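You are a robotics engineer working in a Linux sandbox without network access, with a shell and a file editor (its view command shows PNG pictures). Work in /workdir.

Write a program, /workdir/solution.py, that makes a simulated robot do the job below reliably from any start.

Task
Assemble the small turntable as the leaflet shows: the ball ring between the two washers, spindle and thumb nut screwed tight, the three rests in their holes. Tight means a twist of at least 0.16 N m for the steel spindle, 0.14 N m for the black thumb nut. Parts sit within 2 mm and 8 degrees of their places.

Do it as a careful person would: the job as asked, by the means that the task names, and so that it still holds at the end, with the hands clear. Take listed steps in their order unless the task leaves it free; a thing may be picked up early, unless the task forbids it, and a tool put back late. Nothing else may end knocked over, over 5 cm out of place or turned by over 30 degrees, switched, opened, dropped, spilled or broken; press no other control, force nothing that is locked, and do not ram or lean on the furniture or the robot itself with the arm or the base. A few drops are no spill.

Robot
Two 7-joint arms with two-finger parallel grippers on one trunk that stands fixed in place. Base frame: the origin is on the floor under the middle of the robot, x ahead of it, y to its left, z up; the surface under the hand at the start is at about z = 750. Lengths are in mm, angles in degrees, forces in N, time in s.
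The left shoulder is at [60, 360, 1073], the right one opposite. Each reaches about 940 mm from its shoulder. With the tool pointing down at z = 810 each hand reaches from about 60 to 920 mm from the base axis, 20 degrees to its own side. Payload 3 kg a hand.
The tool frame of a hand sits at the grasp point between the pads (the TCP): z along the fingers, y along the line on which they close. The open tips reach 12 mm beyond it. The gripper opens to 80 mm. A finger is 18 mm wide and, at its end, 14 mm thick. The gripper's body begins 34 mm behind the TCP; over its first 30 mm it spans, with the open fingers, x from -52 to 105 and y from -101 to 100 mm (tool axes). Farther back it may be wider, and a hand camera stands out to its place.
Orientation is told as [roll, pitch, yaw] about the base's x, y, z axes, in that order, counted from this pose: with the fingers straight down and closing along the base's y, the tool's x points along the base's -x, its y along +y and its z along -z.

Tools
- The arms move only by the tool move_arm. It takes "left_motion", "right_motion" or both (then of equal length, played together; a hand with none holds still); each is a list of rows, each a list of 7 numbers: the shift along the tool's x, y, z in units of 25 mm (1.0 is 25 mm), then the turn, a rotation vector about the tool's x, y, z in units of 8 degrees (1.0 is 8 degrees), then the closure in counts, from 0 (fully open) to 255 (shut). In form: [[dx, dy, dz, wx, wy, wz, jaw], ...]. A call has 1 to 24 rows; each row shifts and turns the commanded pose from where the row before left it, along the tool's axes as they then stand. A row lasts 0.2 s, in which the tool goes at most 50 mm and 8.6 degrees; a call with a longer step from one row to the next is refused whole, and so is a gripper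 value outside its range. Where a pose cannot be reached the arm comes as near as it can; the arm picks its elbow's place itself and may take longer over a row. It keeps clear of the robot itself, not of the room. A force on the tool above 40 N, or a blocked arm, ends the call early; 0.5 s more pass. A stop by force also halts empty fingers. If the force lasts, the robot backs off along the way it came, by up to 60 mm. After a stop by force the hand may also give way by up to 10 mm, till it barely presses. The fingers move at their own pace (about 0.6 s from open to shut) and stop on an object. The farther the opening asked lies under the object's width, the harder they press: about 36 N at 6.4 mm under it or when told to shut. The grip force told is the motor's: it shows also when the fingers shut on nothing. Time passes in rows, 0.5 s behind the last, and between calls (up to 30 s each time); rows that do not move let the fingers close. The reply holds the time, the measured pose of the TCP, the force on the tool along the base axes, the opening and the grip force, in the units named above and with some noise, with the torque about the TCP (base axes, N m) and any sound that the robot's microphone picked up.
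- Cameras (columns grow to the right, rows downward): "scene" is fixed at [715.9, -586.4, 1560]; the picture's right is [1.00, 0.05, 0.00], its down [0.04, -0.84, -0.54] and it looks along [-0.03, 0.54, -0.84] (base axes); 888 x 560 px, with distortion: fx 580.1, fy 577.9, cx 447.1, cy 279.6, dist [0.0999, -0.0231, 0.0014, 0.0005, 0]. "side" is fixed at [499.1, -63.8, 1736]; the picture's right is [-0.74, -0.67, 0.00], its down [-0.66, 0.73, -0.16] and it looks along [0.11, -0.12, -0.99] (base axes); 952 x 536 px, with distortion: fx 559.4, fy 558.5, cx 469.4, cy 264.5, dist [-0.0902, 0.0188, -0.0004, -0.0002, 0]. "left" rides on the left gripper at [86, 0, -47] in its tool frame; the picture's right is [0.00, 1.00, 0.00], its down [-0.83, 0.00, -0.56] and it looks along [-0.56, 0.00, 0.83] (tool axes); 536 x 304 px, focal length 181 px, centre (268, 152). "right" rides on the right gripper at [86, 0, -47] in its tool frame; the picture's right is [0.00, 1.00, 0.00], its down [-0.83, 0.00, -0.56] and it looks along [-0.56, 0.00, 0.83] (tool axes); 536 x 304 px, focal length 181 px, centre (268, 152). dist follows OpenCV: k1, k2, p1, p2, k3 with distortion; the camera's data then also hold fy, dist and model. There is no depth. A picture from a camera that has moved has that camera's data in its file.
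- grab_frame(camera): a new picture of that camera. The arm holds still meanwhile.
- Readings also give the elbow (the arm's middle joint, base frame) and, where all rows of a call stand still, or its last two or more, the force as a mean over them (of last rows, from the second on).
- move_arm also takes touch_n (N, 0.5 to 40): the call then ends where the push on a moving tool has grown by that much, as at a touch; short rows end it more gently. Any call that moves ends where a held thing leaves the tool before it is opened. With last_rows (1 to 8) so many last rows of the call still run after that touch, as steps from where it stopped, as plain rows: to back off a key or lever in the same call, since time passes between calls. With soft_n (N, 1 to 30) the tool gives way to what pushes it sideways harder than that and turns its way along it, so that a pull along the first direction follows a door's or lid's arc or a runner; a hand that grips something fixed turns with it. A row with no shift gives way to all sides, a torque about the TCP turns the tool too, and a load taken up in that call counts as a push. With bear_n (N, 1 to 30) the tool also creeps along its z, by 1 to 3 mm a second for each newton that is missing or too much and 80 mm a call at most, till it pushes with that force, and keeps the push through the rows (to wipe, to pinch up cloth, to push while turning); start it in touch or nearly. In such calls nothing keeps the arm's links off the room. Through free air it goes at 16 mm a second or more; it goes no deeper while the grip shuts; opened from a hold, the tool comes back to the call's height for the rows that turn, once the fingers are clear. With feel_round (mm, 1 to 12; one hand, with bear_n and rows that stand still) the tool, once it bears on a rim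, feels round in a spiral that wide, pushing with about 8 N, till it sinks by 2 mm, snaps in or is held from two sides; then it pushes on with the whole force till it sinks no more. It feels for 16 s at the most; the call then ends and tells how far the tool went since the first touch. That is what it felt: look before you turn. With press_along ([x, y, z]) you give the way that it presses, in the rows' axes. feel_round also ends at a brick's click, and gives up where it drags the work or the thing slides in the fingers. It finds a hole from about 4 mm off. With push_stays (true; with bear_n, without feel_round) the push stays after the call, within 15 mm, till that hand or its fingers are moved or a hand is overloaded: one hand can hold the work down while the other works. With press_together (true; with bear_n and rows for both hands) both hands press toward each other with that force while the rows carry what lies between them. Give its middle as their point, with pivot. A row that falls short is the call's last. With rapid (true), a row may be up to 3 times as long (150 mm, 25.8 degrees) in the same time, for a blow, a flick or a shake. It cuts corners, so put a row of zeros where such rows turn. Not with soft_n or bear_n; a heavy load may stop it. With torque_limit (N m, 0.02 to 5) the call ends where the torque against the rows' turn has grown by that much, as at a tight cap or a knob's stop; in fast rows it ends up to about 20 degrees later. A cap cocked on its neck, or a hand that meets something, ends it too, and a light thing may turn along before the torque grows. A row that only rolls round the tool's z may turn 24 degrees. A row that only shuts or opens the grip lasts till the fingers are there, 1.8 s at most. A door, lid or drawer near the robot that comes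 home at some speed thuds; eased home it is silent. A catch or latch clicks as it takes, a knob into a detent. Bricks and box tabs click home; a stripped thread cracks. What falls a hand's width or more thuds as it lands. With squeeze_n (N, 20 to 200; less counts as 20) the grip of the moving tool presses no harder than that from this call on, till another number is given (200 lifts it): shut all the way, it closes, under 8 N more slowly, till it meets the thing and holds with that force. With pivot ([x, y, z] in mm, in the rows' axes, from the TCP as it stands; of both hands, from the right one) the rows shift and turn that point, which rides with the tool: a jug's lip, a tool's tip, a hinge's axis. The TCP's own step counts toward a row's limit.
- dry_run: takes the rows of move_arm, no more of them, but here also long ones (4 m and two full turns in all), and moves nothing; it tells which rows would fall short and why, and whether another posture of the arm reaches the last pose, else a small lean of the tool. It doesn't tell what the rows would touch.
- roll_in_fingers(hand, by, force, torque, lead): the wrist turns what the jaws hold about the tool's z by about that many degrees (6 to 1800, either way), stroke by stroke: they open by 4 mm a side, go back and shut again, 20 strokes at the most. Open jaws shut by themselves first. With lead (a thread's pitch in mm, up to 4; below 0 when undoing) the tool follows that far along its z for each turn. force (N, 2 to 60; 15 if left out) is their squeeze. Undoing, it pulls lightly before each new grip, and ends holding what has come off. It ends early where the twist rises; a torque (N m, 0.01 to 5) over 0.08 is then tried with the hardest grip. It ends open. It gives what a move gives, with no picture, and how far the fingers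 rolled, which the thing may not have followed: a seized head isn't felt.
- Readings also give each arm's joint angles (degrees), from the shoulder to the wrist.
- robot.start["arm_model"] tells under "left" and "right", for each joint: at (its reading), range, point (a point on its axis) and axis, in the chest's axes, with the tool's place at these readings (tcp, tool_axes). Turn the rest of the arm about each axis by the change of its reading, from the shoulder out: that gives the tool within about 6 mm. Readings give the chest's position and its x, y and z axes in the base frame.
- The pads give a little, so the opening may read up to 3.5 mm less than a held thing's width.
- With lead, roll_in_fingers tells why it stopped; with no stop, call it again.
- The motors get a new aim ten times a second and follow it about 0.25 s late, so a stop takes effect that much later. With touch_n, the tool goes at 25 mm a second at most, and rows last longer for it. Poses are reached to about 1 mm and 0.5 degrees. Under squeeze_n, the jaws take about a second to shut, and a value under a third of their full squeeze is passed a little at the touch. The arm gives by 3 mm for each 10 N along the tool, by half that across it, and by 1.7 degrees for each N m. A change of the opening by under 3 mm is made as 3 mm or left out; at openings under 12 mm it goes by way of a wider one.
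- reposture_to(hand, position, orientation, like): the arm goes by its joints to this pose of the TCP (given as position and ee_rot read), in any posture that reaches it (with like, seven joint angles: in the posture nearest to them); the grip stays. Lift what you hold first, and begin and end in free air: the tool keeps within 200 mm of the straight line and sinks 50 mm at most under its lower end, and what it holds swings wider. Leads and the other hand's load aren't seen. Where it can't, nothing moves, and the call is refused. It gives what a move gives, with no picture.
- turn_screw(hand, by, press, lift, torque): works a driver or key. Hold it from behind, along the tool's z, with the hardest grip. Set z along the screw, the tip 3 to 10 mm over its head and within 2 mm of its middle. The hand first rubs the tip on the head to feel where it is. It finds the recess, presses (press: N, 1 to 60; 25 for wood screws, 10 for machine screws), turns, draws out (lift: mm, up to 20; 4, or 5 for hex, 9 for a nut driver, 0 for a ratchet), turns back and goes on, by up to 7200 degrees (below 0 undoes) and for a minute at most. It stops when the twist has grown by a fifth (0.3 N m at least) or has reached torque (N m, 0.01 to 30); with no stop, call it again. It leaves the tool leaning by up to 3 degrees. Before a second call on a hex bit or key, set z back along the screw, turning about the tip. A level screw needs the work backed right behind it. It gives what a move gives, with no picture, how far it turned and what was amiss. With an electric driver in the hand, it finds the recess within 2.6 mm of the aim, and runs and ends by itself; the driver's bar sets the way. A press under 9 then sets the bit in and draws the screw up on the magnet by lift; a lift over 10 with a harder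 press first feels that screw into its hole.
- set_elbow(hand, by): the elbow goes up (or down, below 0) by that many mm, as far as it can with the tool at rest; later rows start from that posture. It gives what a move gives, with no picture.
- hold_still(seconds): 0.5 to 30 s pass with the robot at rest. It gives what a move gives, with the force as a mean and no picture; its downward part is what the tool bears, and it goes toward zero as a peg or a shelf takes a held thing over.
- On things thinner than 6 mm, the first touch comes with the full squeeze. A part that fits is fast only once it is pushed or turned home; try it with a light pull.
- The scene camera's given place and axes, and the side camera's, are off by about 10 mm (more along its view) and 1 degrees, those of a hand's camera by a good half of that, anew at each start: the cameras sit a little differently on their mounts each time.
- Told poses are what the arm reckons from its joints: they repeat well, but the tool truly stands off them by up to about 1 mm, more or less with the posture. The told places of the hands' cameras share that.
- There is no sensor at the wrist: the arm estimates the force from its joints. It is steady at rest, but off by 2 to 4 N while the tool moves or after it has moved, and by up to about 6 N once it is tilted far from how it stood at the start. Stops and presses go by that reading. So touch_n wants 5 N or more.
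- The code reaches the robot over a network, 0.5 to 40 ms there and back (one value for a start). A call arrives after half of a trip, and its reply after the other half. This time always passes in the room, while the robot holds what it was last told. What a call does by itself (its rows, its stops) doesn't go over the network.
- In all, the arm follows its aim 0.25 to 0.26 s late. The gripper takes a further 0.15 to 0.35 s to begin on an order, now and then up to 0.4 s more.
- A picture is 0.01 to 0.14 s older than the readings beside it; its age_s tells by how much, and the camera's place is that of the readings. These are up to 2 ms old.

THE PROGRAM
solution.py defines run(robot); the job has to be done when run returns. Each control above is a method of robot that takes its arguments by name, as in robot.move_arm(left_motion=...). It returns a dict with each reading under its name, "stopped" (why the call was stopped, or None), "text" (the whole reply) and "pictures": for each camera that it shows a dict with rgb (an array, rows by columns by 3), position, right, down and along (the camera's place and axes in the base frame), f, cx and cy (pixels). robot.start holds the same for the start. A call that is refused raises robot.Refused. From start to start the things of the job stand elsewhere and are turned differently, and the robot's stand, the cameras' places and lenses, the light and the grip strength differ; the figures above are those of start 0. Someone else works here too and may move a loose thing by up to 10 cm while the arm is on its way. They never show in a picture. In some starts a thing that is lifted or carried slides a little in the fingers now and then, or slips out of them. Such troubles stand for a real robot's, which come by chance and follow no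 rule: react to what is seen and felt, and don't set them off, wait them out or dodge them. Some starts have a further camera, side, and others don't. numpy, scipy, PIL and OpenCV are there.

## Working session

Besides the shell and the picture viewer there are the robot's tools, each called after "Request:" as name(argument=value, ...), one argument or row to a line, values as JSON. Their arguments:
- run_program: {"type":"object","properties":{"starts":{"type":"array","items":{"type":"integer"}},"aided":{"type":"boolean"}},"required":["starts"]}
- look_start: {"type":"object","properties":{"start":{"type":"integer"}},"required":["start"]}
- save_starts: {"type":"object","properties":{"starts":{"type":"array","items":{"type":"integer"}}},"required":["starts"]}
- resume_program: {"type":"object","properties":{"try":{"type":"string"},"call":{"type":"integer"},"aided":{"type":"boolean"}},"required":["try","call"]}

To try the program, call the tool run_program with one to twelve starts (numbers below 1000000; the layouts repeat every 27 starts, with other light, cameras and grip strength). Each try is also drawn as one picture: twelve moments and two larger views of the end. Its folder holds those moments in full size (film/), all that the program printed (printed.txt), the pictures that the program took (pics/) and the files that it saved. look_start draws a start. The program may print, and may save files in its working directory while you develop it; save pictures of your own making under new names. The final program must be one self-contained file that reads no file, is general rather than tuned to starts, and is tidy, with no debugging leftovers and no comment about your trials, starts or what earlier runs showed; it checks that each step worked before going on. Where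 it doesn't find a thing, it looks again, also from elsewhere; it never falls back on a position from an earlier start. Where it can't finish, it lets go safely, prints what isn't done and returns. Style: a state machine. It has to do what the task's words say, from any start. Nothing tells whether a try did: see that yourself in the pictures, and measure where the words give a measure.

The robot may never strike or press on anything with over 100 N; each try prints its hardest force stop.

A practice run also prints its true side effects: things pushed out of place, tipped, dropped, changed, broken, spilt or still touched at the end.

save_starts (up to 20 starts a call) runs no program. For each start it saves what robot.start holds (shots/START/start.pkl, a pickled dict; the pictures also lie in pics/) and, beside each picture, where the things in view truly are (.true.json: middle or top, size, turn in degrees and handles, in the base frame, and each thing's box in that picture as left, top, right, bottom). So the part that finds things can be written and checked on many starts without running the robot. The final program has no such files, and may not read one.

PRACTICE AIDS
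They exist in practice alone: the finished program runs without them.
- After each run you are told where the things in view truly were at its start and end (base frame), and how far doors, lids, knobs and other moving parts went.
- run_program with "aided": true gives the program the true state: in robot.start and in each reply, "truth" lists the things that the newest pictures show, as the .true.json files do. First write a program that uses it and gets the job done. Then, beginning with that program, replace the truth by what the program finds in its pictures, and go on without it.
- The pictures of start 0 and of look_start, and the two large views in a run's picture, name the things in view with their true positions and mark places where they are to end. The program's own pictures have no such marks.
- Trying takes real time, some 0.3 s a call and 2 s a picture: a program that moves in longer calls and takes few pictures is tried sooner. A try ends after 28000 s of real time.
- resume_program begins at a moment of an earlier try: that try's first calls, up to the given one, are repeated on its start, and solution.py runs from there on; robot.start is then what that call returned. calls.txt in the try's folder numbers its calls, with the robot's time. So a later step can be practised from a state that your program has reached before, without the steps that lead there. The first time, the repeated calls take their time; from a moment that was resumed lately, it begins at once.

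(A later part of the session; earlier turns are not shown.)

```bash
cd /workdir; cat src/f_bench.py src/g_plan.py
```

```text
# --------------------------------------------------------------------------- what is on the table

# A step: the heights over the table of the part's lower end, where it first meets its
# counterpart and where it ends.
Step = namedtuple("Step", "kind mouth seat")
STEPS = (Step("spindle", 34, 25), Step("washer", 84, 46), Step("ring", 84, 50),
         Step("washer", 84, 56), Step("head", 84, 60), Step("nut", 92.3, 84.3),
         Step("rest", 69, 60), Step("rest", 69, 60), Step("rest", 69, 60))
HEAD_STEP = [step.kind for step in STEPS].index("head")
HOLES, HOLE_CIRCLE = range(3), 50.0


@dataclass(eq=False)
class Part:
    """A loose part: the middle of its lower end, its axis, and whether it has gone astray."""

    kind: str
    place: np.ndarray
    axis: np.ndarray = field(default_factory=UP.copy)
    strayed: bool = False

    @property
    def shape(self):
        return SHAPES[self.kind]

    @property
    def middle(self):
        return self.place + self.shape.height / 2 * self.axis


def surface(shape, place, axis=UP, spacing=6.0):
    """Points on a shape's walls and top faces."""
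    points = []
    for bore, radius, bottom, top in shape.solids:
        circles = [(radius, z) for z in np.linspace(bottom, top, 2 + int((top - bottom) / spacing))]
        circles += [(r, top) for r in np.arange(radius - spacing, bore, -spacing)]
        for r, z in circles:
            angles = np.linspace(0, 2 * np.pi, 8 + int(2 * np.pi * r / spacing), endpoint=False)
            points.append(np.column_stack([r * np.cos(angles), r * np.sin(angles), z + 0 * angles]))
    return place + np.vstack(points) @ frame_about(axis).T


class Bench:
    """What is known of the things on the table and of how far the turntable is built."""

    def __init__(self):
        self.foot = None
        self.loose = []
        self.holder = self.leaflet = np.zeros((0, 3))
        self.spots = []
        self.done = 0
        self.head_turn = 0.0
        self.filled = []

    @property
    def step(self):
        return STEPS[self.done]

    def stack(self, extra=0, head=HEAD):
        """The shape of the foot with the parts on it, but for the rests."""
        steps = [step for step in STEPS[:self.done + extra] if step.kind != "rest"]
        shape = FOOT.hidden() if any(step.kind == "head" for step in steps) else FOOT
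        for step in steps:
            part = head.on_any_ground() if step.kind == "head" else SHAPES[step.kind].hidden()
            shape += part.raised(step.seat)
        return shape

    def hole_place(self, hole, turned=0.0):
        angle = self.head_turn + turned + 120 * hole
        return self.foot + HOLE_CIRCLE * heading(angle) + STEPS[-1].seat * UP

    def target(self, hole):
        """Where the lower end of this step's part is to end."""
        return self.foot + self.step.seat * UP if hole is None else self.hole_place(hole)

    def others(self, part):
        """All parts but this one, loose or built in."""
        built = [Part(step.kind, self.foot + step.seat * UP)
                 for step in STEPS[:self.done] if step.kind != "rest"]
        built += [Part("rest", self.hole_place(hole)) for hole in self.filled]
        return built + [other for other in self.loose if other is not part]

    def low_things(self, without=None):
        """Points on all that stands on the table, but for the leaflet."""
        parts = [Part("foot", self.foot)] + self.others(without)
        return np.vstack([self.holder] + [surface(p.shape, p.place, p.axis) for p in parts])

    def obstacles(self, without=None):
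        return np.vstack([self.low_things(without), self.leaflet])

    def free_spots(self, part):
        """Places on the table with room for a part, the roomiest first."""
        points = self.obstacles(part)
        spots = [(a + b) / 2 for a, b in combinations_with_replacement(self.spots, 2)]
        room = [np.linalg.norm((points - spot)[:, :2], axis=1).min() for spot in spots]
        needed = max(part.shape.radius, part.shape.height) + 8
        return [spots[i] for i in np.argsort(room)[::-1] if room[i] > needed]

    def see_leaflet(self, views):
        found = search_leaflet(views, self.foot)
        if found:
            shares = box_corners(np.linspace(-0.5, 0.5, 36), np.linspace(0, 1, 25), [0])
            self.leaflet = leaflet_sheet(*found, shares[:, 0], shares[:, 1])

    def see_parts(self, views):
        """Find the holder and all the parts; tell the name of what is not seen."""
        area = area_round(self.foot, 450)
        found = search_holder(views, area)
        if not found:
            return "holder"
        middle, yaw = found
        parts = [Part(kind, place) for (kind, *_), place in zip(HOLDER, holder_places(*found))]
        for part in parts:
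            best, _ = max((find(part.shape, view, part.place, 9) for view in views
                           if view.error == min(other.error for other in views)),
                          key=lambda entry: entry[1])
            dev_note("stock", part.kind, best.place - part.place, best.quality, _)  # DEV
            part.place = best.place if best.quality > 0.6 else part.place
        for kind, shape, least in (("head", HEAD_FROM_AFAR, 0.8), ("nut", NUT, 0.8)):
            taken = [(self.foot, 75)] + [(part.place, part.shape.radius + 12) for part in parts]
            ranked = search(shape, views, area, TABLE_Z, taken)
            dev_note("stock", kind, ranked[:2])  # DEV
            if not ranked or ranked[0][0] < least:
                return kind
            parts.append(Part(kind, ranked[0][1]))
        half = HOLDER_SIZE / 2
        top = box_corners(np.linspace(-half[0], half[0], 24), np.linspace(-half[1], half[1], 37),
                          [HOLDER_SIZE[2]]) @ turn(yaw * UP).T + middle
        pegs = [surface(PEG, at_height(part.place, TABLE_Z)) for part in parts
                if part.kind in ("washer", "ring")]
        self.holder, self.loose = np.vstack([top, *pegs]), parts
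        self.spots = [at_height(place, TABLE_Z) for place in [self.foot] + [p.place for p in parts]]
        return None

    def see_stack(self, view, extra=0):
        """Find the exact place of what is built so far; tell whether it is seen."""
        sighting, score = find(self.stack(extra), view, self.foot, 30, step=1.5, least_share=0.2)
        dev_note("stack", sighting.place - self.foot, sighting.quality, score)  # DEV
        seen = sighting.quality > 0.5 and score > 0.2
        if seen:
            self.foot = sighting.place
        return seen

    def see_holes(self, view, filled, aim=None):
        """Find how the head is turned, by its open holes and by the rests in the others.

        What error is left is put into the foot's place, so that the hole aimed at is exact."""
        turns = np.arange(0, 360, 2)
        open_, taken = (np.nan_to_num([match(shape, view, self.hole_place(0, angle), HERE)[0]
                                       for angle in turns], nan=0.3) for shape in (HOLE, REST))
        total = sum(np.roll(taken if hole in filled else open_, -60 * hole) for hole in HOLES)
        best = np.argmax(total + 0.1 * np.cos(np.radians(turns)) + 0.1 * (turns == 0))
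        dev_note("holes", turns[best], total.max(), np.sort(total)[-30])  # DEV
        self.head_turn += turns[best]
        for hole in sorted(set(HOLES) - set(filled), key=lambda hole: hole == aim):
            seen = fit(HOLE, [view], self.hole_place(hole))
            dev_note("hole", hole, seen.place - self.hole_place(hole), seen.quality)  # DEV
            if seen.quality > 0.6 and apart(seen.place, self.hole_place(hole)) < 3:
                self.head_turn = bearing(seen.place - self.foot) - 120 * hole
                if hole == aim:
                    self.foot = self.foot + seen.place - self.hole_place(hole)
# --------------------------------------------------------------------------- choosing poses

# A grip: the part's width, the heights on it that the pads may take (the best first), and how
# far beyond the TCP they take it.
Grip = namedtuple("Grip", "width heights depth")
GRIPS = {"spindle": Grip(20, (41, 34, 48), 0), "washer": Grip(40, (2,), 4),
         "ring": Grip(40, (3,), 3), "head": Grip(42, (17,), 6), "nut": Grip(28, (7,), 7),
         "rest": Grip(16, (25, 19, 31), 0)}

# A slender part that lies out of the way can be fetched lengthwise: by its flange, or by its ends.
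LENGTHWISE = {"spindle": Grip(12, (15,), 20), "rest": Grip(40, (20,), 0)}

# A thread: its pitch, the twist to ask for and the twist that counts as tight (N m).
Thread = namedtuple("Thread", "pitch torque tight")
THREADS = {"spindle": Thread(1.5, 0.28, 0.16), "nut": Thread(1.25, 0.26, 0.14)}
SAFETY = 1.15

# Heights: the top of the low things on the table, and those of the TCP for looking and parking.
LOW_TOP, CLOSE_VIEW, HUNTING_VIEW, HIGH_VIEW, PARKED = (
    TABLE_Z + z for z in (100, 140, 155, 250, 320))

# Palm, camera, the palm's back and wrist, as ranges along the tool's x, y and z.
BODY = (((-34, 34), (-102, 102), (-130, -35)), ((30, 108), (-27, 27), (-130, -35)),
        ((-53, -30), (-45, 45), (-130, -34)), ((-60, 60), (-60, 60), (-270, -130)))
LEAST_GAP, AMPLE_GAP = 1.5, 15.0
WIDE_PLAY, NARROW_PLAY = 16.0, 8.0
YAWS = np.arange(0, 360, 15)
LEANS = (0, 8, -8, 15, -15, 22, -22, 30, -30, -40, -50)
SET_DOWN_LEANS = (-50, 22)
HEAD_TURNS = np.arange(-160, 181, 20)
CHANGE_COST, SET_DOWN_COST = 10.0, 200.0

Choice = namedtuple("Choice", "cost pose detail", defaults=(None,))
NO_CHOICE = Choice(np.inf, None)
Grasp = namedtuple("Grasp", "width opening height")
Pick = namedtuple("Pick", "hand grasp hole")


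def hand_boxes(openings):
    """The hand's body and what its fingers sweep between two openings: box, axis, low and high."""
    boxes = list(BODY)
    for side in (-1, 1):
        for half, thick, z in ((9, 14, (-10, TIP - 1.2)), (11, 27, (-35, -10))):
            boxes.append(((-half, half), sorted(side * (np.array(openings) / 2 + [0, thick])), z))
    return np.array(boxes, float)


def depths(pose, boxes):
    """How far each box reaches under the TCP."""
    return -(boxes * tool_axes(pose)[2][:, None]).min(2).sum(1)


def gaps(pose, points, openings=(0, FULL_OPENING)):
    """How far each of the hand's boxes stays from these points and from the table."""
    boxes, local = hand_boxes(openings), (points - pose.place) @ tool_axes(pose)
    outside = np.maximum(boxes[:, None, :, 0] - local, local - boxes[:, None, :, 1])
    nearest = np.linalg.norm(np.maximum(outside, 0), axis=2).min(1, initial=np.inf)
    return np.minimum(nearest, pose.place[2] - depths(pose, boxes) - TABLE_Z)


def hang(pose, held):
    """How far the lowest point of the hand, or of what it holds, lies under the TCP."""
    lowest = depths(pose, hand_boxes((0, FULL_OPENING))).max()
    if held:
        points = surface(held.shape, held.offset, held.axis) @ tool_axes(pose).T
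        lowest = max(lowest, -points[:, 2].min())
    return float(lowest)


def poses_round(spot, offset, yaws, lean, openings, points, most_lift=0):
    """Poses that bring an offset in the tool's axes down to a spot, rated by their crowding.

    A pose that does not clear the points is lifted a little, or else left out."""
    points = points[np.linalg.norm((points - spot)[:, :2], axis=1) < 150 + 2 * abs(lean)]
    choices = []
    for yaw in yaws:
        pose = Pose(spot, yaw, lean)
        pose = shifted(pose, -tool_axes(pose) @ offset)
        for lift in np.arange(0, most_lift + 0.1):
            room = gaps(raised(pose, lift), points, openings)
            if room.min() < LEAST_GAP:
                continue
            if all(gaps(raised(pose, lift + up), points, openings).min() > 0 for up in (20, 45)):
                crowding = np.sum(np.maximum(1 - room / AMPLE_GAP, 0) ** 2)
                choices.append(Choice(10 * crowding + lift, raised(pose, lift)))
            break
    return choices


def rated_for(hand, choices):
    """The choices that this hand can take, with its effort added to their cost, the best first."""
    rated = []
    for cost, pose, detail in choices:
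        pose = pose._replace(yaw=nearest_angle(pose.yaw, hand.middle_yaw(pose.place)))
        over = raised(pose, max(CLOSE_VIEW + 25 - pose.place[2], 45))
        spare = min(hand.spare_reach(pose), hand.spare_reach(over))
        swing = abs(pose.yaw - hand.azimuth(pose.place))
        failures = sum(apart(pose.place, other.place) < 80 and abs(pose.yaw - other.yaw) < 25
                       and abs(pose.lean - other.lean) < 25 for other in hand.shunned)
        strain = max(0.0, -hand.spare_turn(pose), -hand.spare_room(pose))
        if spare >= 0 and strain <= 20 and (abs(pose.lean) < STEEP or swing <= 125):
            cost += swing / 60 + max(0.0, 15 - spare) / 2 + 3 * strain + 30 * failures
            rated.append(Choice(cost, pose, detail))
    return sorted(rated, key=lambda choice: choice.cost)


def easiest(hand, choices):
    """The best choice that the hand reaches."""
    return next((choice for choice in rated_for(hand, choices)[:8] if hand.reaches(choice.pose)),
                NO_CHOICE)


def grasp_of(place, axes, part, height):
    """How a part comes to sit in fingers at this place; they centre it and set it square."""
    axis = part.axis @ axes
    axis = unit(axis * ([0, 1, 0] if abs(axis[1]) > 0.7 else [1, 0, 1]))
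    spot = (part.place + height * part.axis - place) @ axes * [1, 0, 1]
    return Held(IN_THE_AIR[part.kind], spot - height * axis, axis)


def upright_lean(held):
    """The lean of the tool that sets the held part upright; none does if it is held lengthwise."""
    x, y, z = held.axis
    return np.inf if abs(y) > 0.7 else float(np.degrees(np.arctan2(-x, -z)))


def laying_lean(kind, lean):
    """The lean for laying down a part that this lean would set upright.

    A rest cannot stand on its pin, and the camera is in the way of leaning far forward."""
    if np.isinf(lean):
        return 0.0
    stays_lying = {"rest": abs(lean), "spindle": lean}.get(kind, 0) > STEEP
    return lean - np.sign(lean) * LEVEL_TILTS[kind][-1] * stays_lying


def plan_goal(bench, hand, part, held, holes, yaws=YAWS):
    """The pose that sets a held part where the hand lets go of it, and into which hole."""
    step, lean, width = bench.step, upright_lean(held), GRIPS[part.kind].width
    if not -93 < lean < 35:
        return NO_CHOICE
    points, choices = bench.obstacles(part), []
    for hole in holes:
        spot = bench.target(hole) + (step.mouth - step.seat) * (part.kind in THREADS) * UP
        # The far holes are filled first: a rest that has fallen over can go only into a near one.
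        nearness = HOLE_CIRCLE + apart(bench.foot, hand.shoulder) - apart(spot, hand.shoulder)
        extra = (lean / 15) ** 2 + nearness / 10 * (abs(lean) < STEEP)
        choices += [Choice(cost + extra, pose, hole) for cost, pose, _ in
                    poses_round(spot, held.offset, yaws, lean, (width - 2, width + WIDE_PLAY),
                                points, 14 if part.kind in ("washer", "ring") else 0)]
    return easiest(hand, choices)


def grasps(bench, part):
    """Rated poses that take a part, each with its Grasp."""
    points = bench.obstacles()
    skews = {yaw: abs(part.axis @ heading(yaw + 90)) for yaw in YAWS + bearing(part.axis)}
    most_skew = 0.52 if part.kind in LENGTHWISE else 0.12
    ways = [(GRIPS[part.kind], {yaw: skew for yaw, skew in skews.items() if skew < most_skew})]
    if part.kind in LENGTHWISE:
        ways += [(LENGTHWISE[part.kind], {yaw: 0.6 for yaw, skew in skews.items() if skew > 0.95})]
    for (width, heights, depth), yaws in ways:
        for lean, play, height in product(LEANS, (WIDE_PLAY, NARROW_PLAY),
                                          heights if part.strayed else heights[:1]):
            extra = abs(lean) / 2 + 25 * (play == NARROW_PLAY) + abs(height - heights[0])
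            # Leaning pads get at a flat part only with their lower corners.
            offset = np.array([3.5 * np.sign(lean) * (part.strayed and height < TIP), 0, depth])
            for cost, pose, _ in poses_round(part.place + height * part.axis, offset, yaws, lean,
                                             [width + play] * 2, points, np.clip(TIP - depth, 4, 11)):
                yield Choice(cost + extra + 60 * yaws[pose.yaw], pose,
                             Grasp(width, width + play, height))


def plan_pick(bench, hands, part, holes):
    """The best way to take a part and bring it to its place; hands[0] is the one at work.

    A grasp that cannot set the part upright serves to lay it down elsewhere, at a cost."""
    choices, best = list(grasps(bench, part)), NO_CHOICE
    for hand in hands:
        goals = {}
        for cost, pose, grasp in rated_for(hand, choices):
            cost += CHANGE_COST * (hand is not hands[0])
            if cost >= best.cost:
                break
            held = grasp_of(pose.place, tool_axes(pose), part, grasp.height)
            lean = np.round(upright_lean(held))
            if (lean, grasp.height) not in goals:
                goals[lean, grasp.height] = plan_goal(bench, hand, part, held, holes)
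            goal, laying = goals[lean, grasp.height], laying_lean(part.kind, lean)
            cost += min(goal.cost, SET_DOWN_COST + abs(laying - np.clip(laying, *SET_DOWN_LEANS)))
            if cost < best.cost and hand.reaches(pose):
                best = Choice(cost, pose, Pick(hand, grasp, goal.detail if goal.pose else holes[0]))
    return best


def plan_set_down(bench, hands, part):
    """A pose just over a free spot, from which the held part can be taken up in a better way."""
    hand, other = hands
    lean = float(np.clip(laying_lean(part.kind, upright_lean(hand.held)), *SET_DOWN_LEANS))
    points, choices = bench.obstacles(part), []
    for rank, spot in enumerate(bench.free_spots(part)[:20]):
        over = Pose(spot + (hang(Pose(spot, 0, lean), hand.held) + 10) * UP, 0, lean)
        extra = rank / 2 + max(0.0, 40 - other.spare_reach(over)) / 8
        for cost, pose, _ in poses_round(over.place, 0 * UP, YAWS, lean, (0, FULL_OPENING), points):
            # What lies with its top toward the robot is the easiest to take up again.
            pointing = tool_axes(pose) @ hand.held.axis @ heading(hand.azimuth(spot))
            choices.append(Choice(cost + extra + 8 * (1 + pointing), pose))
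    return easiest(hand, choices)


def plan_head_turn(bench, hands, part, holes):
    """The turn of the head that brings an open hole to a hand that holds a rest nearly level."""
    axis = tilted(95, 0)
    held = Held(part.shape, -GRIPS[part.kind].heights[0] * axis, axis)
    costs = []
    for by in HEAD_TURNS:
        turned = copy(bench)
        turned.head_turn += by
        costs.append([min(plan_goal(turned, hand, part, held, holes).cost, SET_DOWN_COST)
                      for hand in hands])
    costs = np.array(costs)
    costs += (np.roll(costs, 1, 0) + np.roll(costs, -1, 0)) / 10
    return int(HEAD_TURNS[np.argmin(costs.min(1) + abs(HEAD_TURNS) / 20 - 30 * (HEAD_TURNS == 0))])
```

```bash
cd /workdir; sed -n 1,300p src/h_job.py
```

```text
# --------------------------------------------------------------------------- the job

HEADROOM = 25.0
NEAREST_X = 330.0
MOST_VISITS = 10

# The parts that slide over the spindle, and the quality of a sighting that ends a hunt.
SLEEVES = ("washer", "ring", "head")
SURE_SIGHTING = {"spindle": 0.36, "washer": 0.5, "ring": 0.4, "head": 0.45, "nut": 0.6,
                 "rest": 0.45}


class State(Enum):
    SURVEY = auto()
    CALIBRATE = auto()
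    TAKE_STOCK = auto()
    PLAN = auto()
    APPROACH = auto()
    GRASP = auto()
    ALIGN = auto()
    SEAT = auto()
    SCREW = auto()
    PRESS = auto()
    INSPECT = auto()
    VERIFY = auto()
    RECOVER = auto()
    HUNT = auto()
    SET_DOWN = auto()
    TURN_HEAD = auto()
    RETREAT = auto()
    FINISH = auto()
    GIVE_UP = auto()
    END = auto()


class Job:
    """The state machine. Each state is the method of its name and returns the next state."""

    def __init__(self, robot):
        self.robot = robot
        readings = dict(robot.start)
        self.hands = [Hand(robot, side, readings) for side in ("right", "left")]
        self.bench = Bench()
        self.overviews = []
        self.part = self.hole = self.pick = self.goal = None
        self.sighted = self.placed = False
        self.twist = self.turn_due = 0.0
        self.empty_grasps = []
        self.unverified = list(HOLES)
        self.visits = Counter()
        self.attempt = 0
        self.trouble = ""

    @property
    def hand(self):
        """The hand at work; the other one is parked."""
        return self.hands[0]

    def run(self, state=State.SURVEY):
        while state is not State.END:
            self.attempt = self.visits[state]
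            self.visits[state] += 1
            if self.attempt >= MOST_VISITS:
                state = self.fail(f"{state.name} was tried {MOST_VISITS} times")
            dev_state(self, state)  # DEV
            try:
                state = getattr(self, state.name.lower())()
            except Dropped:
                state = State.RECOVER
            except (Blocked, self.robot.Refused) as error:
                print(f"{state.name} was cut short: {error}")
                dev_note("BLOCKED", str(error), str(self.hand.readings["stopped"]), self.hand.pose)  # DEV
                state = State.RETREAT

    def carry_on(self):
        """The state that follows from how things stand."""
        if self.bench.foot is None:
            return State.SURVEY
        if self.hand.held:
            return State.ALIGN
        if not self.sighted:
            return State.CALIBRATE
        if not self.bench.spots:
            return State.TAKE_STOCK
        if self.bench.done == len(STEPS):
            return State.VERIFY
        if self.placed:
            return State.PRESS if self.part.kind in SLEEVES else State.INSPECT
        return State.PLAN

    def fail(self, trouble):
        self.trouble = trouble
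        return State.GIVE_UP

    def once_more(self, state, otherwise):
        """Try a state a second time before turning to another one."""
        return otherwise if self.attempt % 2 else state

    def open_holes(self):
        if self.bench.step.kind != "rest":
            return [None]
        return [hole for hole in HOLES if hole not in self.bench.filled]

    # ---- moves

    def within_reach(self, hand, pose):
        """The pose, moved out or in till the arm can take it, clear of the leaflet."""
        outward = 5 * heading(hand.azimuth(pose.place))
        while hand.spare_room(pose) < 0:
            pose = shifted(pose, outward)
        while pose.place[0] > NEAREST_X and hand.spare_room(pose) > 5 and (
                hand.spare_reach(pose) < 0 or gaps(pose, self.bench.leaflet).min() < AMPLE_GAP):
            pose = shifted(pose, -outward)
        return pose

    def travel(self, goal, hand=None):
        """Go to a pose over the low things on the table, and round the leaflet."""
        hand = hand or self.hand
        hand.aim = goal
        shares = np.linspace(0, 1, 5)
        clear = LOW_TOP + HEADROOM + max(hang(between(hand.pose, goal, share), hand.held)
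                                         for share in shares)
        hand.rise_to(clear)
        start, over = hand.pose, raised(goal, max(clear - goal.place[2], 0))
        for share in shares[1:-1]:
            straight = between(start, over, share)
            bent = self.within_reach(hand, straight)
            if apart(bent.place, straight.place) > 1:
                hand.move(bent)
        hand.move(over)
        if clear > goal.place[2]:
            hand.move(goal)

    def park(self, hand, ahead=230, outward=230):
        place = at_height(hand.shoulder + [ahead, -outward * hand.sense, 0], PARKED)
        self.travel(Pose(place, 0, 0), hand)

    def engage(self, hand):
        """Make this the hand at work. Each arm has its own error, so it sights the foot anew."""
        other = next(other for other in self.hands if other is not hand)
        self.park(other)
        self.hands, self.sighted = [hand, other], False

    def hand_over(self, margin):
        """Change hands if this one has too little reach to spare over the target."""
        pose = Pose(at_height(self.bench.target(self.hole), CLOSE_VIEW), 0, 0)
        mine, other = (min(hand.spare_reach(pose), margin) for hand in self.hands)
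        if other > mine:
            self.let_go()
            self.engage(self.hands[1])
        return other > mine

    def view_from(self, spot, swing, back, aside=0, z=CLOSE_VIEW):
        """Look at a spot from so far back and aside, with the hand swung round by so much."""
        hand = self.hand
        yaw = hand.azimuth(spot) + swing * hand.sense
        place = at_height(spot, z) - back * heading(yaw) + aside * hand.sense * heading(yaw + 90)
        place[0] = max(place[0], NEAREST_X)
        self.travel(self.within_reach(hand, Pose(place, yaw, 0)))
        return hand.look()

    def straddle(self, pose):
        """Bring the open fingers down round a part; tell whether nothing was in their way."""
        self.hand.move(raised(pose, 25))
        self.hand.centre_on(pose.place, 0.5)
        return self.hand.feel_down(pose.place[2], 8) < 2.5

    def let_go(self):
        self.hand.set_opening(GRIPS[self.part.kind].width + WIDE_PLAY)

    def lay_down(self):
        """Put the held part on a free spot of the table, or else on what is under it."""
        hand = self.hand
        pose = plan_set_down(self.bench, self.hands, self.part).pose
        if pose:
            self.travel(raised(pose, 25))
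        hand.feel_down(TABLE_Z + hang(hand.pose, None) - 1, 7, stride=3)
        self.part.place, self.part.strayed = at_height(hand.place, TABLE_Z), True
        hand.set_opening(hand.width + WIDE_PLAY)

    def look_for(self, spot):
        """Look round a spot from three sides for the part, in whatever way it lies."""
        bench = self.bench
        views = [self.view_from(spot, swing + 15 * (self.attempt % 3), 70, z=HUNTING_VIEW)
                 for swing in (-60, 20, 100)]
        grounds = [(area_round(spot, 150), TABLE_Z + 10)]
        if apart(spot, bench.foot) < 200:
            grounds += [(area_round(bench.foot, 75), TABLE_Z + z)
                        for z in range(30, int(bench.stack().height), 23)]
        taken = [other.middle for other in bench.others(self.part)]
        taken += [a for a, b in combinations(self.empty_grasps, 2) if apart(a, b) < 3]
        return hunt(self.part.kind, views, grounds, taken)

    # ---- states: getting to know the table

    def survey(self):
        """Find the foot, or what is built on it, in the pictures of all cameras."""
        pictures = self.robot.start["pictures"]
        if self.attempt or self.bench.foot is not None:
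            for hand in self.hands:
                self.park(hand, 390 + 40 * (self.attempt % 2), 60 - 50 * (self.attempt % 4))
            pictures = {name: self.robot.grab_frame(camera=name)["pictures"][name]
                        for name in {"left", "right", "scene", *pictures}}
        self.overviews = [hand.view_of(pictures[hand.side]) for hand in self.hands]
        self.overviews += [View(pictures[name]) for name in ("scene", "side") if name in pictures]
        shape = self.bench.stack(self.placed, HEAD_FROM_AFAR)
        ranked = search(shape, self.overviews, WORKSPACE, TABLE_Z)
        dev_note("survey", ranked[:2])  # DEV
        if not ranked or ranked[0][0] < 0.7:
            return State.SURVEY
        self.bench.foot = foot = ranked[0][1]
        self.engage(self.hand if self.part else min(
            self.hands, key=lambda hand: apart(hand.shoulder, foot) - 100 * hand.sense))
        return self.carry_on()

    def calibrate(self):
        """Learn how the hand's camera sits on its mount, by seeing the foot from four sides."""
        hand, bench = self.hand, self.bench
        coarse, views, places = bench.stack(self.placed, HEAD_FROM_AFAR), [], [bench.foot]
        for swing, back, aside in ((-70, 50, -40), (10, 70, -50), (90, 35, 50), (170, 10, -30)):
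            views.append(self.view_from(places[-1], swing - 10 * (self.attempt % 3), back, aside))
            sighting, score = find(coarse, views[-1], places[-1], 50, step=2)
            dev_note("cal", sighting.place, sighting.quality, score)  # DEV
            if score < 0.25:
                return State.SURVEY
            places.append(sighting.place)
        foot, share = calibrate(hand.mount, coarse, views, places[1:])
        dev_note("mount", hand.mount, foot, share)  # DEV
        foot, share = calibrate(hand.mount, bench.stack(self.placed), views, [foot] * len(views))
        dev_note("mount", hand.mount, foot, share)  # DEV
        if share < 0.55:
            hand.mount[:] = 0
            return State.CALIBRATE
        bench.foot, self.sighted = foot, True
        return self.carry_on()

    def take_stock(self):
        """Find the leaflet and every part, with more views from elsewhere if one is missing."""
        bench, swing = self.bench, 30 + 25 * (self.attempt % 3)
        views = [self.view_from(bench.foot, side * swing, 170 + 30 * self.attempt, z=HIGH_VIEW)
                 for side in (-1, 1)]
        self.overviews += views
        if not len(bench.leaflet):
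            bench.see_leaflet(views)
        missing = bench.see_parts(self.overviews)
        if missing:
            print(f"The {missing} is not in sight.")
        if missing or not (len(bench.leaflet) or self.attempt >= 2):
            return State.TAKE_STOCK
        return self.carry_on()

    # ---- states: fitting a part

    def plan(self):
        """Choose the part, the hand and the grasp for the next step."""
        bench, holes = self.bench, self.open_holes()
        parts = [part for part in bench.loose if part.kind == bench.step.kind]
        if any(part.strayed for part in parts):
            self.park(self.hand)
        picks = {part: plan_pick(bench, self.hands, part, holes) for part in parts}
        self.part = min(parts, key=lambda part: picks[part].cost - 100 * part.strayed)
        self.pick = picks[self.part]
        dev_note("plan", self.pick.cost, self.pick.pose, self.pick.detail and (self.pick.detail.hand.side, *self.pick.detail[1:]))  # DEV
        if self.pick.pose is None:
            return State.HUNT
        if self.part.kind == "rest" and self.pick.cost >= SET_DOWN_COST:
            self.turn_due = plan_head_turn(bench, self.hands, self.part, holes)
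            dev_note("head turn", self.turn_due)  # DEV
            if self.turn_due:
                return State.TURN_HEAD
        self.hole = self.pick.detail.hole
        if self.pick.detail.hand is not self.hand:
            self.engage(self.pick.detail.hand)
        return State.APPROACH if self.sighted else State.CALIBRATE

    def approach(self):
        """Come over the part and see whether it still stands where it stood."""
        part, hand, pose = self.part, self.hand, self.pick.pose
        self.travel(raised(pose, 50))
        hand.set_opening(self.pick.detail.grasp.opening)
        view = hand.look()
        if part.strayed:
            scores = match(looks(part.kind, part.axis), view, part.place, square_grid(2, 1),
                           part.axis, least_share=0)
            dev_note("stray", scores.max())  # DEV
            return State.GRASP if np.nan_to_num(scores).max() > 0.25 else State.HUNT
        sighting, score = find(part.shape, view, part.place, 20)
        shift = sighting.place - part.place
        dev_note("part", shift, sighting.quality, score)  # DEV
        if sighting.quality < 0.5 or score < 0.45:
            return State.HUNT
        part.place = sighting.place
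        self.pick = self.pick._replace(pose=shifted(pose, shift))
        return State.GRASP if np.linalg.norm(shift) < 6 else State.PLAN

    def grasp(self):
        """Take the part; the opening tells whether it is the part that is in the fingers."""
        part, hand = self.part, self.hand
        if not self.straddle(self.pick.pose):
            dev_note("early touch", hand.place - self.pick.pose.place)  # DEV
```

```bash
cd /workdir; sed -n 301,600p src/h_job.py; cat dev/build.py; cat dev/t_plan.py
```

```text
            hand.shunned.append(self.pick.pose)
            return self.once_more(State.PLAN, State.HUNT)
        hand.set_opening(0)
        dev_note("grasp", hand.place - self.pick.pose.place, hand.width, hand.readings[f"{hand.side}_gripper_force"])  # DEV
        if not -4 < hand.width - self.pick.detail.grasp.width < 2.5:
            if hand.width < 4:
                self.empty_grasps.append(part.middle)
            hand.shunned.append(self.pick.pose)
            hand.set_opening(self.pick.detail.grasp.opening)
            return State.HUNT
        hand.held = grasp_of(hand.place, hand.axes, part, self.pick.detail.grasp.height)
        hand.move(raised(hand.pose, 15), stride=6)
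        return State.ALIGN

    def align(self):
        """Hold the part over its place, and see both the part and the place."""
        hand, bench, part = self.hand, self.bench, self.part
        _, pose, hole = plan_goal(bench, hand, part, hand.held, self.open_holes())
        dev_note("goal", _, pose, hole)  # DEV
        if pose is None or abs(hand.width - GRIPS[part.kind].width) > 5:
            return State.SET_DOWN
        self.hole = hole
        self.travel(standing_off(self.at_mouth(pose), 35))
        view = hand.look()
        hand.see_held(view)
        for filled in bench.filled:
            view.cover_shape(REST, bench.hole_place(filled))
        # The head hides the stack, whose place is known from the step before.
        if part.kind != "head" and not bench.see_stack(view):
            hand.shunned.append(pose)
            return self.once_more(State.ALIGN, State.SURVEY)
        if part.kind == "rest":
            bench.see_holes(view, bench.filled, hole)
        self.goal = plan_goal(bench, hand, part, hand.held, [hole], [pose.yaw]).pose
        return State.SEAT if self.goal else State.ALIGN

    def at_mouth(self, pose):
        """The pose, at the height where the held part first meets its counterpart."""
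        end = pose.place + tool_axes(pose) @ self.hand.held.offset
        return raised(pose, TABLE_Z + self.bench.step.mouth - end[2])

    def seat(self):
        """Lower the part by feel: a thread onto its mouth, anything else down to its seat."""
        hand, (kind, mouth, seat) = self.hand, self.bench.step
        entry = self.at_mouth(self.goal)
        hand.move(raised(entry, 24))
        if hand.feel_to(raised(entry, 3), 8) < 2:
            hand.centre_on(entry.place, 0.3)
        dev_note("entry", hand.place - entry.place)  # DEV
        if kind in ("washer", "ring"):
            hand.feel_down(self.goal.place[2], 7, stride=2)
            dev_note("seat", hand.held_end[2] - TABLE_Z - seat)  # DEV
            self.placed = True
            self.let_go()
            return State.PRESS
        if kind in THREADS:
            aim, beyond, force, highest = mouth, 15, 7, mouth + 2.5
        else:
            aim, beyond, force, highest = seat, 4.5, 12, mouth - 4
        borne = hand.feel_down(self.goal.place[2] - beyond, force, stride=2) > 1.8
        dev_note("seat", borne, hand.held_end - at_height(self.bench.target(self.hole), TABLE_Z + aim), hand.readings[f"{hand.side}_force"], str(hand.readings["stopped"])[:20])  # DEV
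        if hand.held_end[2] > TABLE_Z + aim + 2:
            hand.see_held(hand.look())
        if hand.held_end[2] > TABLE_Z + highest and kind not in THREADS:
            hand.feel_round(5)
            dev_note("felt", hand.held_end - self.bench.target(self.hole), hand.readings["text"].split("\n")[-3:])  # DEV
        height = hand.held_end[2] - TABLE_Z
        if not borne or height > highest:
            self.sighted = kind != "head"
            return State.ALIGN if self.sighted else State.SET_DOWN
        self.placed = True
        self.part.place = at_height(self.bench.target(self.hole), TABLE_Z + aim)
        if kind not in THREADS or abs(self.goal.lean) > 3:
            self.let_go()
        if kind in THREADS:
            return State.SCREW
        return State.PRESS if height > seat + 1.5 else State.INSPECT

    def screw(self):
        """Roll the part in till the twist stops it, following it down between the rolls."""
        if self.hand_over(margin=15):
            return self.carry_on()
        hand, bench, part = self.hand, self.bench, self.part
        grip, thread, seat = GRIPS[part.kind], THREADS[part.kind], bench.target(None)
        over_end = grip.heights[0] + grip.depth
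        if not hand.held:
            pose = easiest(hand, poses_round(part.place, over_end * UP, YAWS, 0, (
                grip.width, grip.width + WIDE_PLAY), bench.obstacles(part), 2)).pose
            if pose is None:
                return self.fail(f"the {part.kind} cannot be reached to turn it")
            self.travel(raised(pose, 45))
            self.let_go()
            if not self.straddle(pose):
                return State.INSPECT
        left = part.place[2] - seat[2]
        for _ in range(6):
            rolled, self.twist = hand.roll(850, thread)
            left = max(left - rolled / 360 * thread.pitch, 0)
            if self.twist and left > 3:
                # It binds far above its seat: back it off, so that it can take the thread anew.
                left += hand.roll(-360, thread)[0] / 360 * thread.pitch
                self.twist = 0.0
            self.let_go()
            if self.twist >= SAFETY * thread.tight:
                break
            hand.centre_on(seat, 0.6)
            hand.feel_down(seat[2] + left + over_end, 8)
        return State.INSPECT

    def press(self):
        """Push the part home with the fingertips; how far they get tells whether it is there."""
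        if self.hand_over(margin=5):
            return self.carry_on()
        hand, part = self.hand, self.part
        top = self.bench.target(self.hole) + (part.shape.height + TIP) * UP
        pose = easiest(hand, [Choice(0, Pose(top, hand.pose.yaw + side, 0))
                              for side in (-90, 90)]).pose
        if pose is None:
            return self.fail(f"the {part.kind} cannot be reached to press it")
        self.travel(pose._replace(place=at_height(top, LOW_TOP + TIP + 10)))
        hand.set_opening(24 if part.kind in SLEEVES else 0)
        hand.centre_on(top, 0.6)
        high = hand.feel_down(top[2] - 4, 9 + 3 * self.attempt, stride=4) - 4
        dev_note("press", high, hand.width, hand.place - top, str(hand.readings["stopped"])[:20])  # DEV
        hand.move(raised(hand.pose, 4))
        hand.set_opening(40)
        if high > 1.7:
            return self.once_more(State.PRESS, State.HUNT)
        return State.INSPECT if high > -2.2 else State.HUNT

    def inspect(self):
        """Look at what is built, and at how high and straight the new part stands in it."""
        bench, part = self.bench, self.part
        view = self.view_from(bench.target(self.hole), 50 * (self.attempt % 3),
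                              10 if part.kind == "rest" else 40)
        if not bench.see_stack(view, extra=1):
            return self.once_more(State.INSPECT, State.SURVEY)
        filled = bench.filled + [self.hole] * (part.kind == "rest")
        if bench.done >= HEAD_STEP:
            bench.see_holes(view, filled)
        if part.kind not in SLEEVES:
            target = bench.target(self.hole)
            seen = gauge(part.shape.on_any_ground(), view, target)
            dev_note("inspect", seen.place - target, tilt_of(seen.axis), seen.quality)  # DEV
            if seen.quality < 0.6 or tilt_of(seen.axis) > 12:
                return self.once_more(State.INSPECT, State.HUNT)
            part.place = at_height(target, seen.place[2])
            home = seen.place[2] - target[2] < 1.8
            if part.kind in THREADS:
                if not home or self.twist < SAFETY * THREADS[part.kind].tight:
                    return State.SCREW
                print(f"The {part.kind} is tight: the twist rose to {self.twist:.2f} N m.")
            elif not home:
                return State.PRESS
        bench.loose.remove(part)
        bench.filled, bench.done = filled, bench.done + 1
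        self.placed, self.twist, self.hole = False, 0.0, None
        self.visits.clear()
        return self.carry_on()

    def verify(self):
        """Inspect each rest once more, since fitting one may have disturbed another."""
        if not self.unverified:
            return State.FINISH
        bench = self.bench
        self.hole, self.placed = self.unverified.pop(), True
        self.part = Part("rest", bench.hole_place(self.hole))
        bench.loose.append(self.part)
        bench.filled.remove(self.hole)
        bench.done -= 1
        return State.INSPECT

    # ---- states: when things go wrong

    def recover(self):
        """The part has left the fingers. Over its place, it may have fallen into it."""
        hand, part = self.hand, self.part
        print(f"The {part.kind} has slipped out of the fingers.")
        dev_note("DROPPED", hand.place, str(hand.readings["stopped"]))  # DEV
        self.let_go()
        part.place, part.strayed = at_height(hand.place, TABLE_Z), True
        self.placed = apart(hand.place, self.bench.target(self.hole)) < 12
        return self.carry_on() if self.placed else State.HUNT

    def hunt(self):
        """Find the part anew: round where it was last, and then farther off.

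        Short of a sure sighting, the best one is tried; the grasp tells whether it was right."""
        part, sure, sightings = self.part, SURE_SIGHTING[self.part.kind], []
        self.placed = False
        farther = [part.place + 200 * heading(angle) for angle in range(0, 360, 60)]
        for spot in [part.place] + [spot for spot in farther if spot[0] > NEAREST_X]:
            sighting = self.look_for(spot)
            if sighting.quality > 0.7 * sure and apart(sighting.place, spot) > 70:
                sighting = self.look_for(sighting.place)
            dev_note("truth", dev_truth([part.kind]))  # DEV
            sightings.append(sighting)
            if sighting.quality > sure:
                break
        best = max(sightings, key=lambda sighting: sighting.quality)
        if best.quality < 0.55 * sure:
            return self.fail(f"the {part.kind} is nowhere to be seen")
        part.place, part.axis, part.strayed = best.place, best.axis, True
        dev_note("found", part.middle, part.axis)  # DEV
        return self.carry_on()

    def set_down(self):
        """Lay down a part that cannot be fitted as it is held."""
        self.lay_down()
        return State.HUNT

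    def turn_head(self):
        """Turn the head by its hub, to bring an open hole within the hand's reach."""
        self.hole = None
        if self.hand_over(margin=5):
            return self.carry_on()
        hand, bench, by = self.hand, self.bench, self.turn_due
        grips = grasps(bench, Part("head", bench.foot + STEPS[HEAD_STEP].seat * UP))
        for _, pose, (_, opening, _) in rated_for(hand, grips):
            turned = pose._replace(yaw=pose.yaw + by)
            if pose.lean == 0 and hand.spare_turn(turned) >= 0:
                break
        else:
            return self.fail("the head cannot be reached to turn it")
        self.travel(raised(pose, 45))
        hand.set_opening(opening)
        if self.straddle(pose):
            hand.set_opening(0)
            dev_note("hub", hand.width, dev_yaws())  # DEV
            hand.move(turned._replace(place=hand.place))
            hand.set_opening(opening)
            bench.head_turn += by
        view = self.view_from(bench.foot, 0, 40)
        dev_note("turned", dev_yaws())  # DEV
        if not bench.see_stack(view):
            return State.SURVEY
        bench.see_holes(view, bench.filled)
        return self.carry_on()

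    def retreat(self):
        """After a move that did not go through, its aim is avoided from now on."""
        if self.hand.aim:
            self.hand.shunned.append(self.hand.aim)
        if self.placed:
            self.let_go()
        return self.carry_on()

    # ---- states: the end

    def finish(self):
        self.park(self.hand)
        print("The turntable is assembled.")
        return State.END

    def give_up(self):
        mishaps = (Blocked, Dropped, self.robot.Refused)
        with suppress(*mishaps):
            if self.hand.held and not self.placed:
                self.lay_down()
        with suppress(*mishaps):
            if self.part:
                self.let_go()
            self.park(self.hand)
        left = ", ".join(step.kind for step in STEPS[self.bench.done:]) or "nothing"
        print(f"Not finished: {self.trouble}. Still to fit: {left}.")
        return State.END


def run(robot):
    Job(robot).run()
import sys,glob
s='\n\n\n'.join(open(f).read().strip('\n') for f in sorted(glob.glob('/workdir/src/[a-z]_*.py')))+'\n'
if 'final' in sys.argv: s=''.join(l for l in s.splitlines(True) if not l.rstrip().endswith('# DEV'))
else: s+=open('/workdir/dev/tap.py').read()
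if 'resume' in sys.argv:
    import pickle,base64
    run=glob.glob(f'/workdir/runs/{sys.argv[2]}*')[0];n=int(sys.argv[3]);st,b=pickle.load(open(run+'/snaps.pkl','rb'))[n]
    s+=f"SNAP = ({st!r}, {base64.b64encode(b)!r}); BASE = {n}\n"
    if len(sys.argv)>4: s+=open(sys.argv[4]).read()
    print(run,st)
elif len(sys.argv)>1 and sys.argv[1].endswith('.py'): s+=open(sys.argv[1]).read()
compile(s,'solution.py','exec'); open('/workdir/solution.py','w').write(s); print(len(s.splitlines()),'lines')
exec(open('/workdir/dev/env.py').read())
class Fake:
    def __init__(s,st): s.start=st
    def dry_run(s,**k): return {'text':'every row is in reach'}
def true_bench(s):
    T=truth(s);b=Bench();b.foot=at_height(T['foot'][0],750);m=at_height(T['holder'][0],750);yaw=T['holder'][0][3]
    best=min((apart(holder_places(m,y)[0],T['spindle'][0]),y) for y in yaw+np.arange(0,360,90));yaw=best[1]
    parts=[Part(k,p) for (k,*_),p in zip(HOLDER,holder_places(m,yaw))]+[Part(k,at_height(T[k][0],750)) for k in('head','nut')]
    half=HOLDER_SIZE/2
    top=box_corners(np.linspace(-half[0],half[0],24),np.linspace(-half[1],half[1],37),[16])@turn(yaw*UP).T+m
    b.holder=np.vstack([top]+[surface(PEG,at_height(p.place,750)) for p in parts if p.kind in('washer','ring')]);b.loose=parts
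    b.spots=[at_height(p,750) for p in [b.foot]+[p.place for p in parts]]
    L=T.get('leaflet',[np.array([1500.,0,800,0])])[0];ly=min(L[3]+np.arange(0,360,90),key=lambda y:abs((y+90-bearing(L[:3]-b.foot)+180)%360-180))
    sh=box_corners(np.linspace(-.5,.5,36),np.linspace(0,1,25),[0]);b.leaflet=leaflet_sheet(at_height(L,750)-67*heading(ly+90),ly,sh[:,0],sh[:,1])
    st=pickle.load(open(f'/workdir/shots/{s}/start.pkl','rb'));r=dict(st)
    return b,[Hand(Fake(st),side,r) for side in('right','left')]
if __name__=='__main__':
  for s in eval(sys.argv[1]):
    b,hands=true_bench(s);hands.sort(key=lambda h:apart(h.shoulder,b.foot)-100*h.sense);out=[];t=time.time()
    for i,step in enumerate(STEPS):
        part=next(p for p in b.loose if p.kind==step.kind);holes=[h for h in HOLES if h not in b.filled] if step.kind=='rest' else [None]
        c=plan_pick(b,hands,part,holes)
        if c.pose is None: out.append('NONE')
        else:
            h=c.detail.hand;hands.sort(key=lambda x:x is not h)
            out.append(f"{h.side[0]}{c.cost:.0f}/{c.pose.lean}{'n' if c.detail.opening<GRIPS[part.kind].width+10 else ''}")
            if step.kind=='rest': b.filled.append(c.detail.hole)
        b.loose.remove(part);b.done+=1
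    print(s,' '.join(out),'%.0fs'%(time.time()-t),flush=True)
```

```bash
cd /workdir; ls runs/036*/ runs/036*/film; ls runs/036*/pics | tail -5; sed -i 's/c.detail.opening/c.detail.grasp.opening/' dev/t_plan.py; python dev/build.py; (timeout 550 python dev/t_plan.py "range(14)" > /tmp/p1.txt 2>&1 &) ; timeout 550 python dev/t_plan.py "range(14,27)" > /tmp/p2.txt 2>&1; sleep 15; cat /tmp/p1.txt /tmp/p2.txt
```

```text
runs/036_start14/:
calls.txt
film
film.png
log.pkl
notes.txt
pics
printed.txt
snaps.pkl
solution.py

runs/036_start14/film:
00_0s.png
01_25s.png
02_96s.png
03_127s.png
04_337s.png
05_424s.png
06_585s.png
07_723s.png
08_1096s.png
09_1355s.png
10_1763s.png
11_1954s.png
832_right.png
834_right.json
834_right.png
836_right.json
836_right.png
1951 lines
0 r25/8 r49/0 r47/0 r42/0 r20/0 r20/0 r22/0 r28/0 r31/0 27s
1 r16/0 r49/0 r47/0 r43/0 r20/0 r20/0 r22/0 r28/0 r31/0 25s
2 l43/22 l52/0 l47/0 l50/8 l20/0 l37/15 l46/22 r42/0 r31/0 27s
3 r20/8 r49/0 r53/8 r42/0 r27/8 r26/0 r23/0 r26/0 r31/0 23s
4 r41/-30 r49/0 r54/8 r42/0 r20/0 r20/0 r34/8 r29/0 r31/0 21s
5 r28/15 r49/0 r56/8 r43/0 r20/0 r20/0 r22/0 r27/0 r31/0 24s
6 r37/22 r49/0 r53/8 r42/0 r20/0 r32/8 r34/8 r29/0 r31/0 23s
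7 r35/22 r49/0 r53/0 r42/0 r20/0 r20/0 r35/8 r32/0 r31/0 21s
8 r38/22 r52/0 r59/15 r45/0 r23/0 r23/0 r35/8 r31/0 r42/-15 29s
9 r25/15 r53/0 r54/8 r47/0 r25/0 r25/0 r31/0 r36/8 r44/-15 27s
10 r16/0 r49/0 r47/0 r42/0 r20/0 r20/0 r22/0 r27/0 r31/0 23s
11 r20/8 r49/0 r47/0 r42/0 r27/8 r20/0 r23/0 r26/0 r31/0 23s
14 r20/8 r49/0 r47/0 r42/0 r20/0 r20/0 r22/0 r28/0 r31/0 26s
15 r25/15 r49/0 r48/0 r42/0 r20/0 r20/0 r22/0 r27/0 r31/0 25s
16 r16/0 r49/0 r47/0 r42/0 r20/0 r25/0 r22/0 r27/0 r31/0 21s
17 r42/-30 r49/0 r56/8 r42/0 r20/0 r20/0 r34/8 r25/0 r31/0 20s
18 r20/8 r49/0 r47/0 r43/0 r20/0 r20/0 r22/0 r27/0 r31/0 22s
19 r28/15 r57/8 r54/8 r50/8 r27/8 r28/8 r33/0 r38/8 r47/-15 28s
20 r16/0 r49/0 r47/0 r43/0 r20/0 r33/-15 r22/0 r29/0 r30/0 20s
21 r18/0 r49/0 r47/0 r42/0 r20/0 r20/0 r22/0 r27/0 r31/0 19s
22 r20/8 r51/0 r49/0 r44/0 r22/0 r23/0 r31/0 r32/0 r42/15 26s
23 r28/15 r49/0 r47/0 r42/0 r20/0 r20/0 r26/0 r26/0 r31/0 23s
24 r25/15 r49/0 r47/0 r42/0 r20/0 r31/8 r22/0 r27/0 r31/0 22s
25 r16/0 r49/0 r47/0 r42/0 r20/0 r20/0 r22/0 r27/0 r31/0 21s
26 r20/8 r49/0 r47/0 r43/0 r20/0 r20/0 r22/0 r28/0 r31/0 21s
```

```bash
cd /workdir; cat /tmp/p1.txt | tail -2; grep -n "early\|force" runs/036*/notes.txt | head -3; tail -20 runs/036*/printed.txt
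```

```text
10 r16/0 r49/0 r47/0 r42/0 r20/0 r20/0 r22/0 r27/0 r31/0 23s
11 r20/8 r49/0 r47/0 r42/0 r27/8 r20/0 r23/0 r26/0 r31/0 23s
25:    early touch [ 3.89  0.22 12.69]
50:    early touch [ 3.99 -0.88 10.59]
91:    early touch [ 3.28 -0.34  9.59]
Not finished: PLAN was tried 10 times. Still to fit: rest.
```

View /workdir/runs/036_start14/film/10_1763s.png

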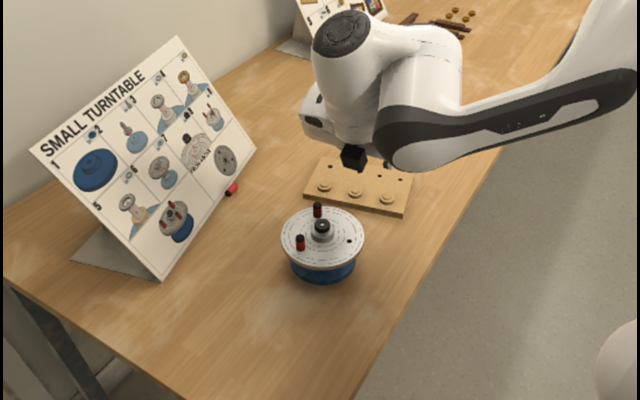

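```bash
cd /workdir; python dev/build.py resume 035_start20 263
```

```text
/workdir/runs/035_start20 PLAN
1952 lines
```

Request:
resume_program(
  try="035_start20",
  call=263,
)

```text
start 20: the program ran to its end; ended at 982 s after 104 calls; force stops 1, the hardest at 40 N; side effects: none; picture: runs/037_start20/film.png
truly, at the start (base frame, mm): iron turntable foot middle [493.0, -408.0, 767.0], turned -172.0 degrees; steel washer middle [358.0, -592.0, 776.0], turned -107.0 degrees; brass ball ring middle [489.0, -631.0, 777.0], turned -107.0 degrees; steel washer middle [423.0, -611.0, 776.0], turned -107.0 degrees; turntable head middle [396.0, -215.0, 761.0], turned 137.0 degrees; red pot rest middle [412.0, -685.0, 777.0], turned -107.0 degrees; red pot rest middle [368.0, -672.0, 777.0], turned -107.0 degrees; red pot rest middle [324.0, -658.0, 777.0], turned -107.0 degrees; steel spindle middle [477.0, -705.0, 791.0], turned 73.0 degrees; black thumb nut middle [334.0, -436.0, 755.0], turned -177.0 degrees; parts holder middle [412.0, -648.0, 763.0], turned -107.0 degrees; small turntable leaflet middle [727.0, -524.0, 883.0], turned -88.0 degrees
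truly, at the end (base frame, mm): iron turntable foot middle [491.0, -409.0, 767.0], turned -175.0 degrees; steel washer middle [491.0, -410.0, 808.0], turned -35.0 degrees; brass ball ring middle [492.0, -409.0, 803.0], turned -67.0 degrees; steel washer middle [492.0, -410.0, 798.0], turned 161.0 degrees; turntable head middle [491.0, -410.0, 821.0], turned 102.0 degrees; red pot rest middle [507.0, -363.0, 830.0], turned -16.0 degrees; red pot rest middle [524.0, -447.0, 830.0], turned -76.0 degrees; red pot rest middle [442.0, -420.0, 830.0], turned -77.0 degrees; steel spindle middle [491.0, -409.0, 809.0], turned -156.0 degrees; black thumb nut middle [491.0, -409.0, 840.0], turned 152.0 degrees; parts holder middle [412.0, -648.0, 763.0], turned -107.0 degrees
The nut is tight: the twist rose to 0.26 N m.
The turntable is assembled.
```

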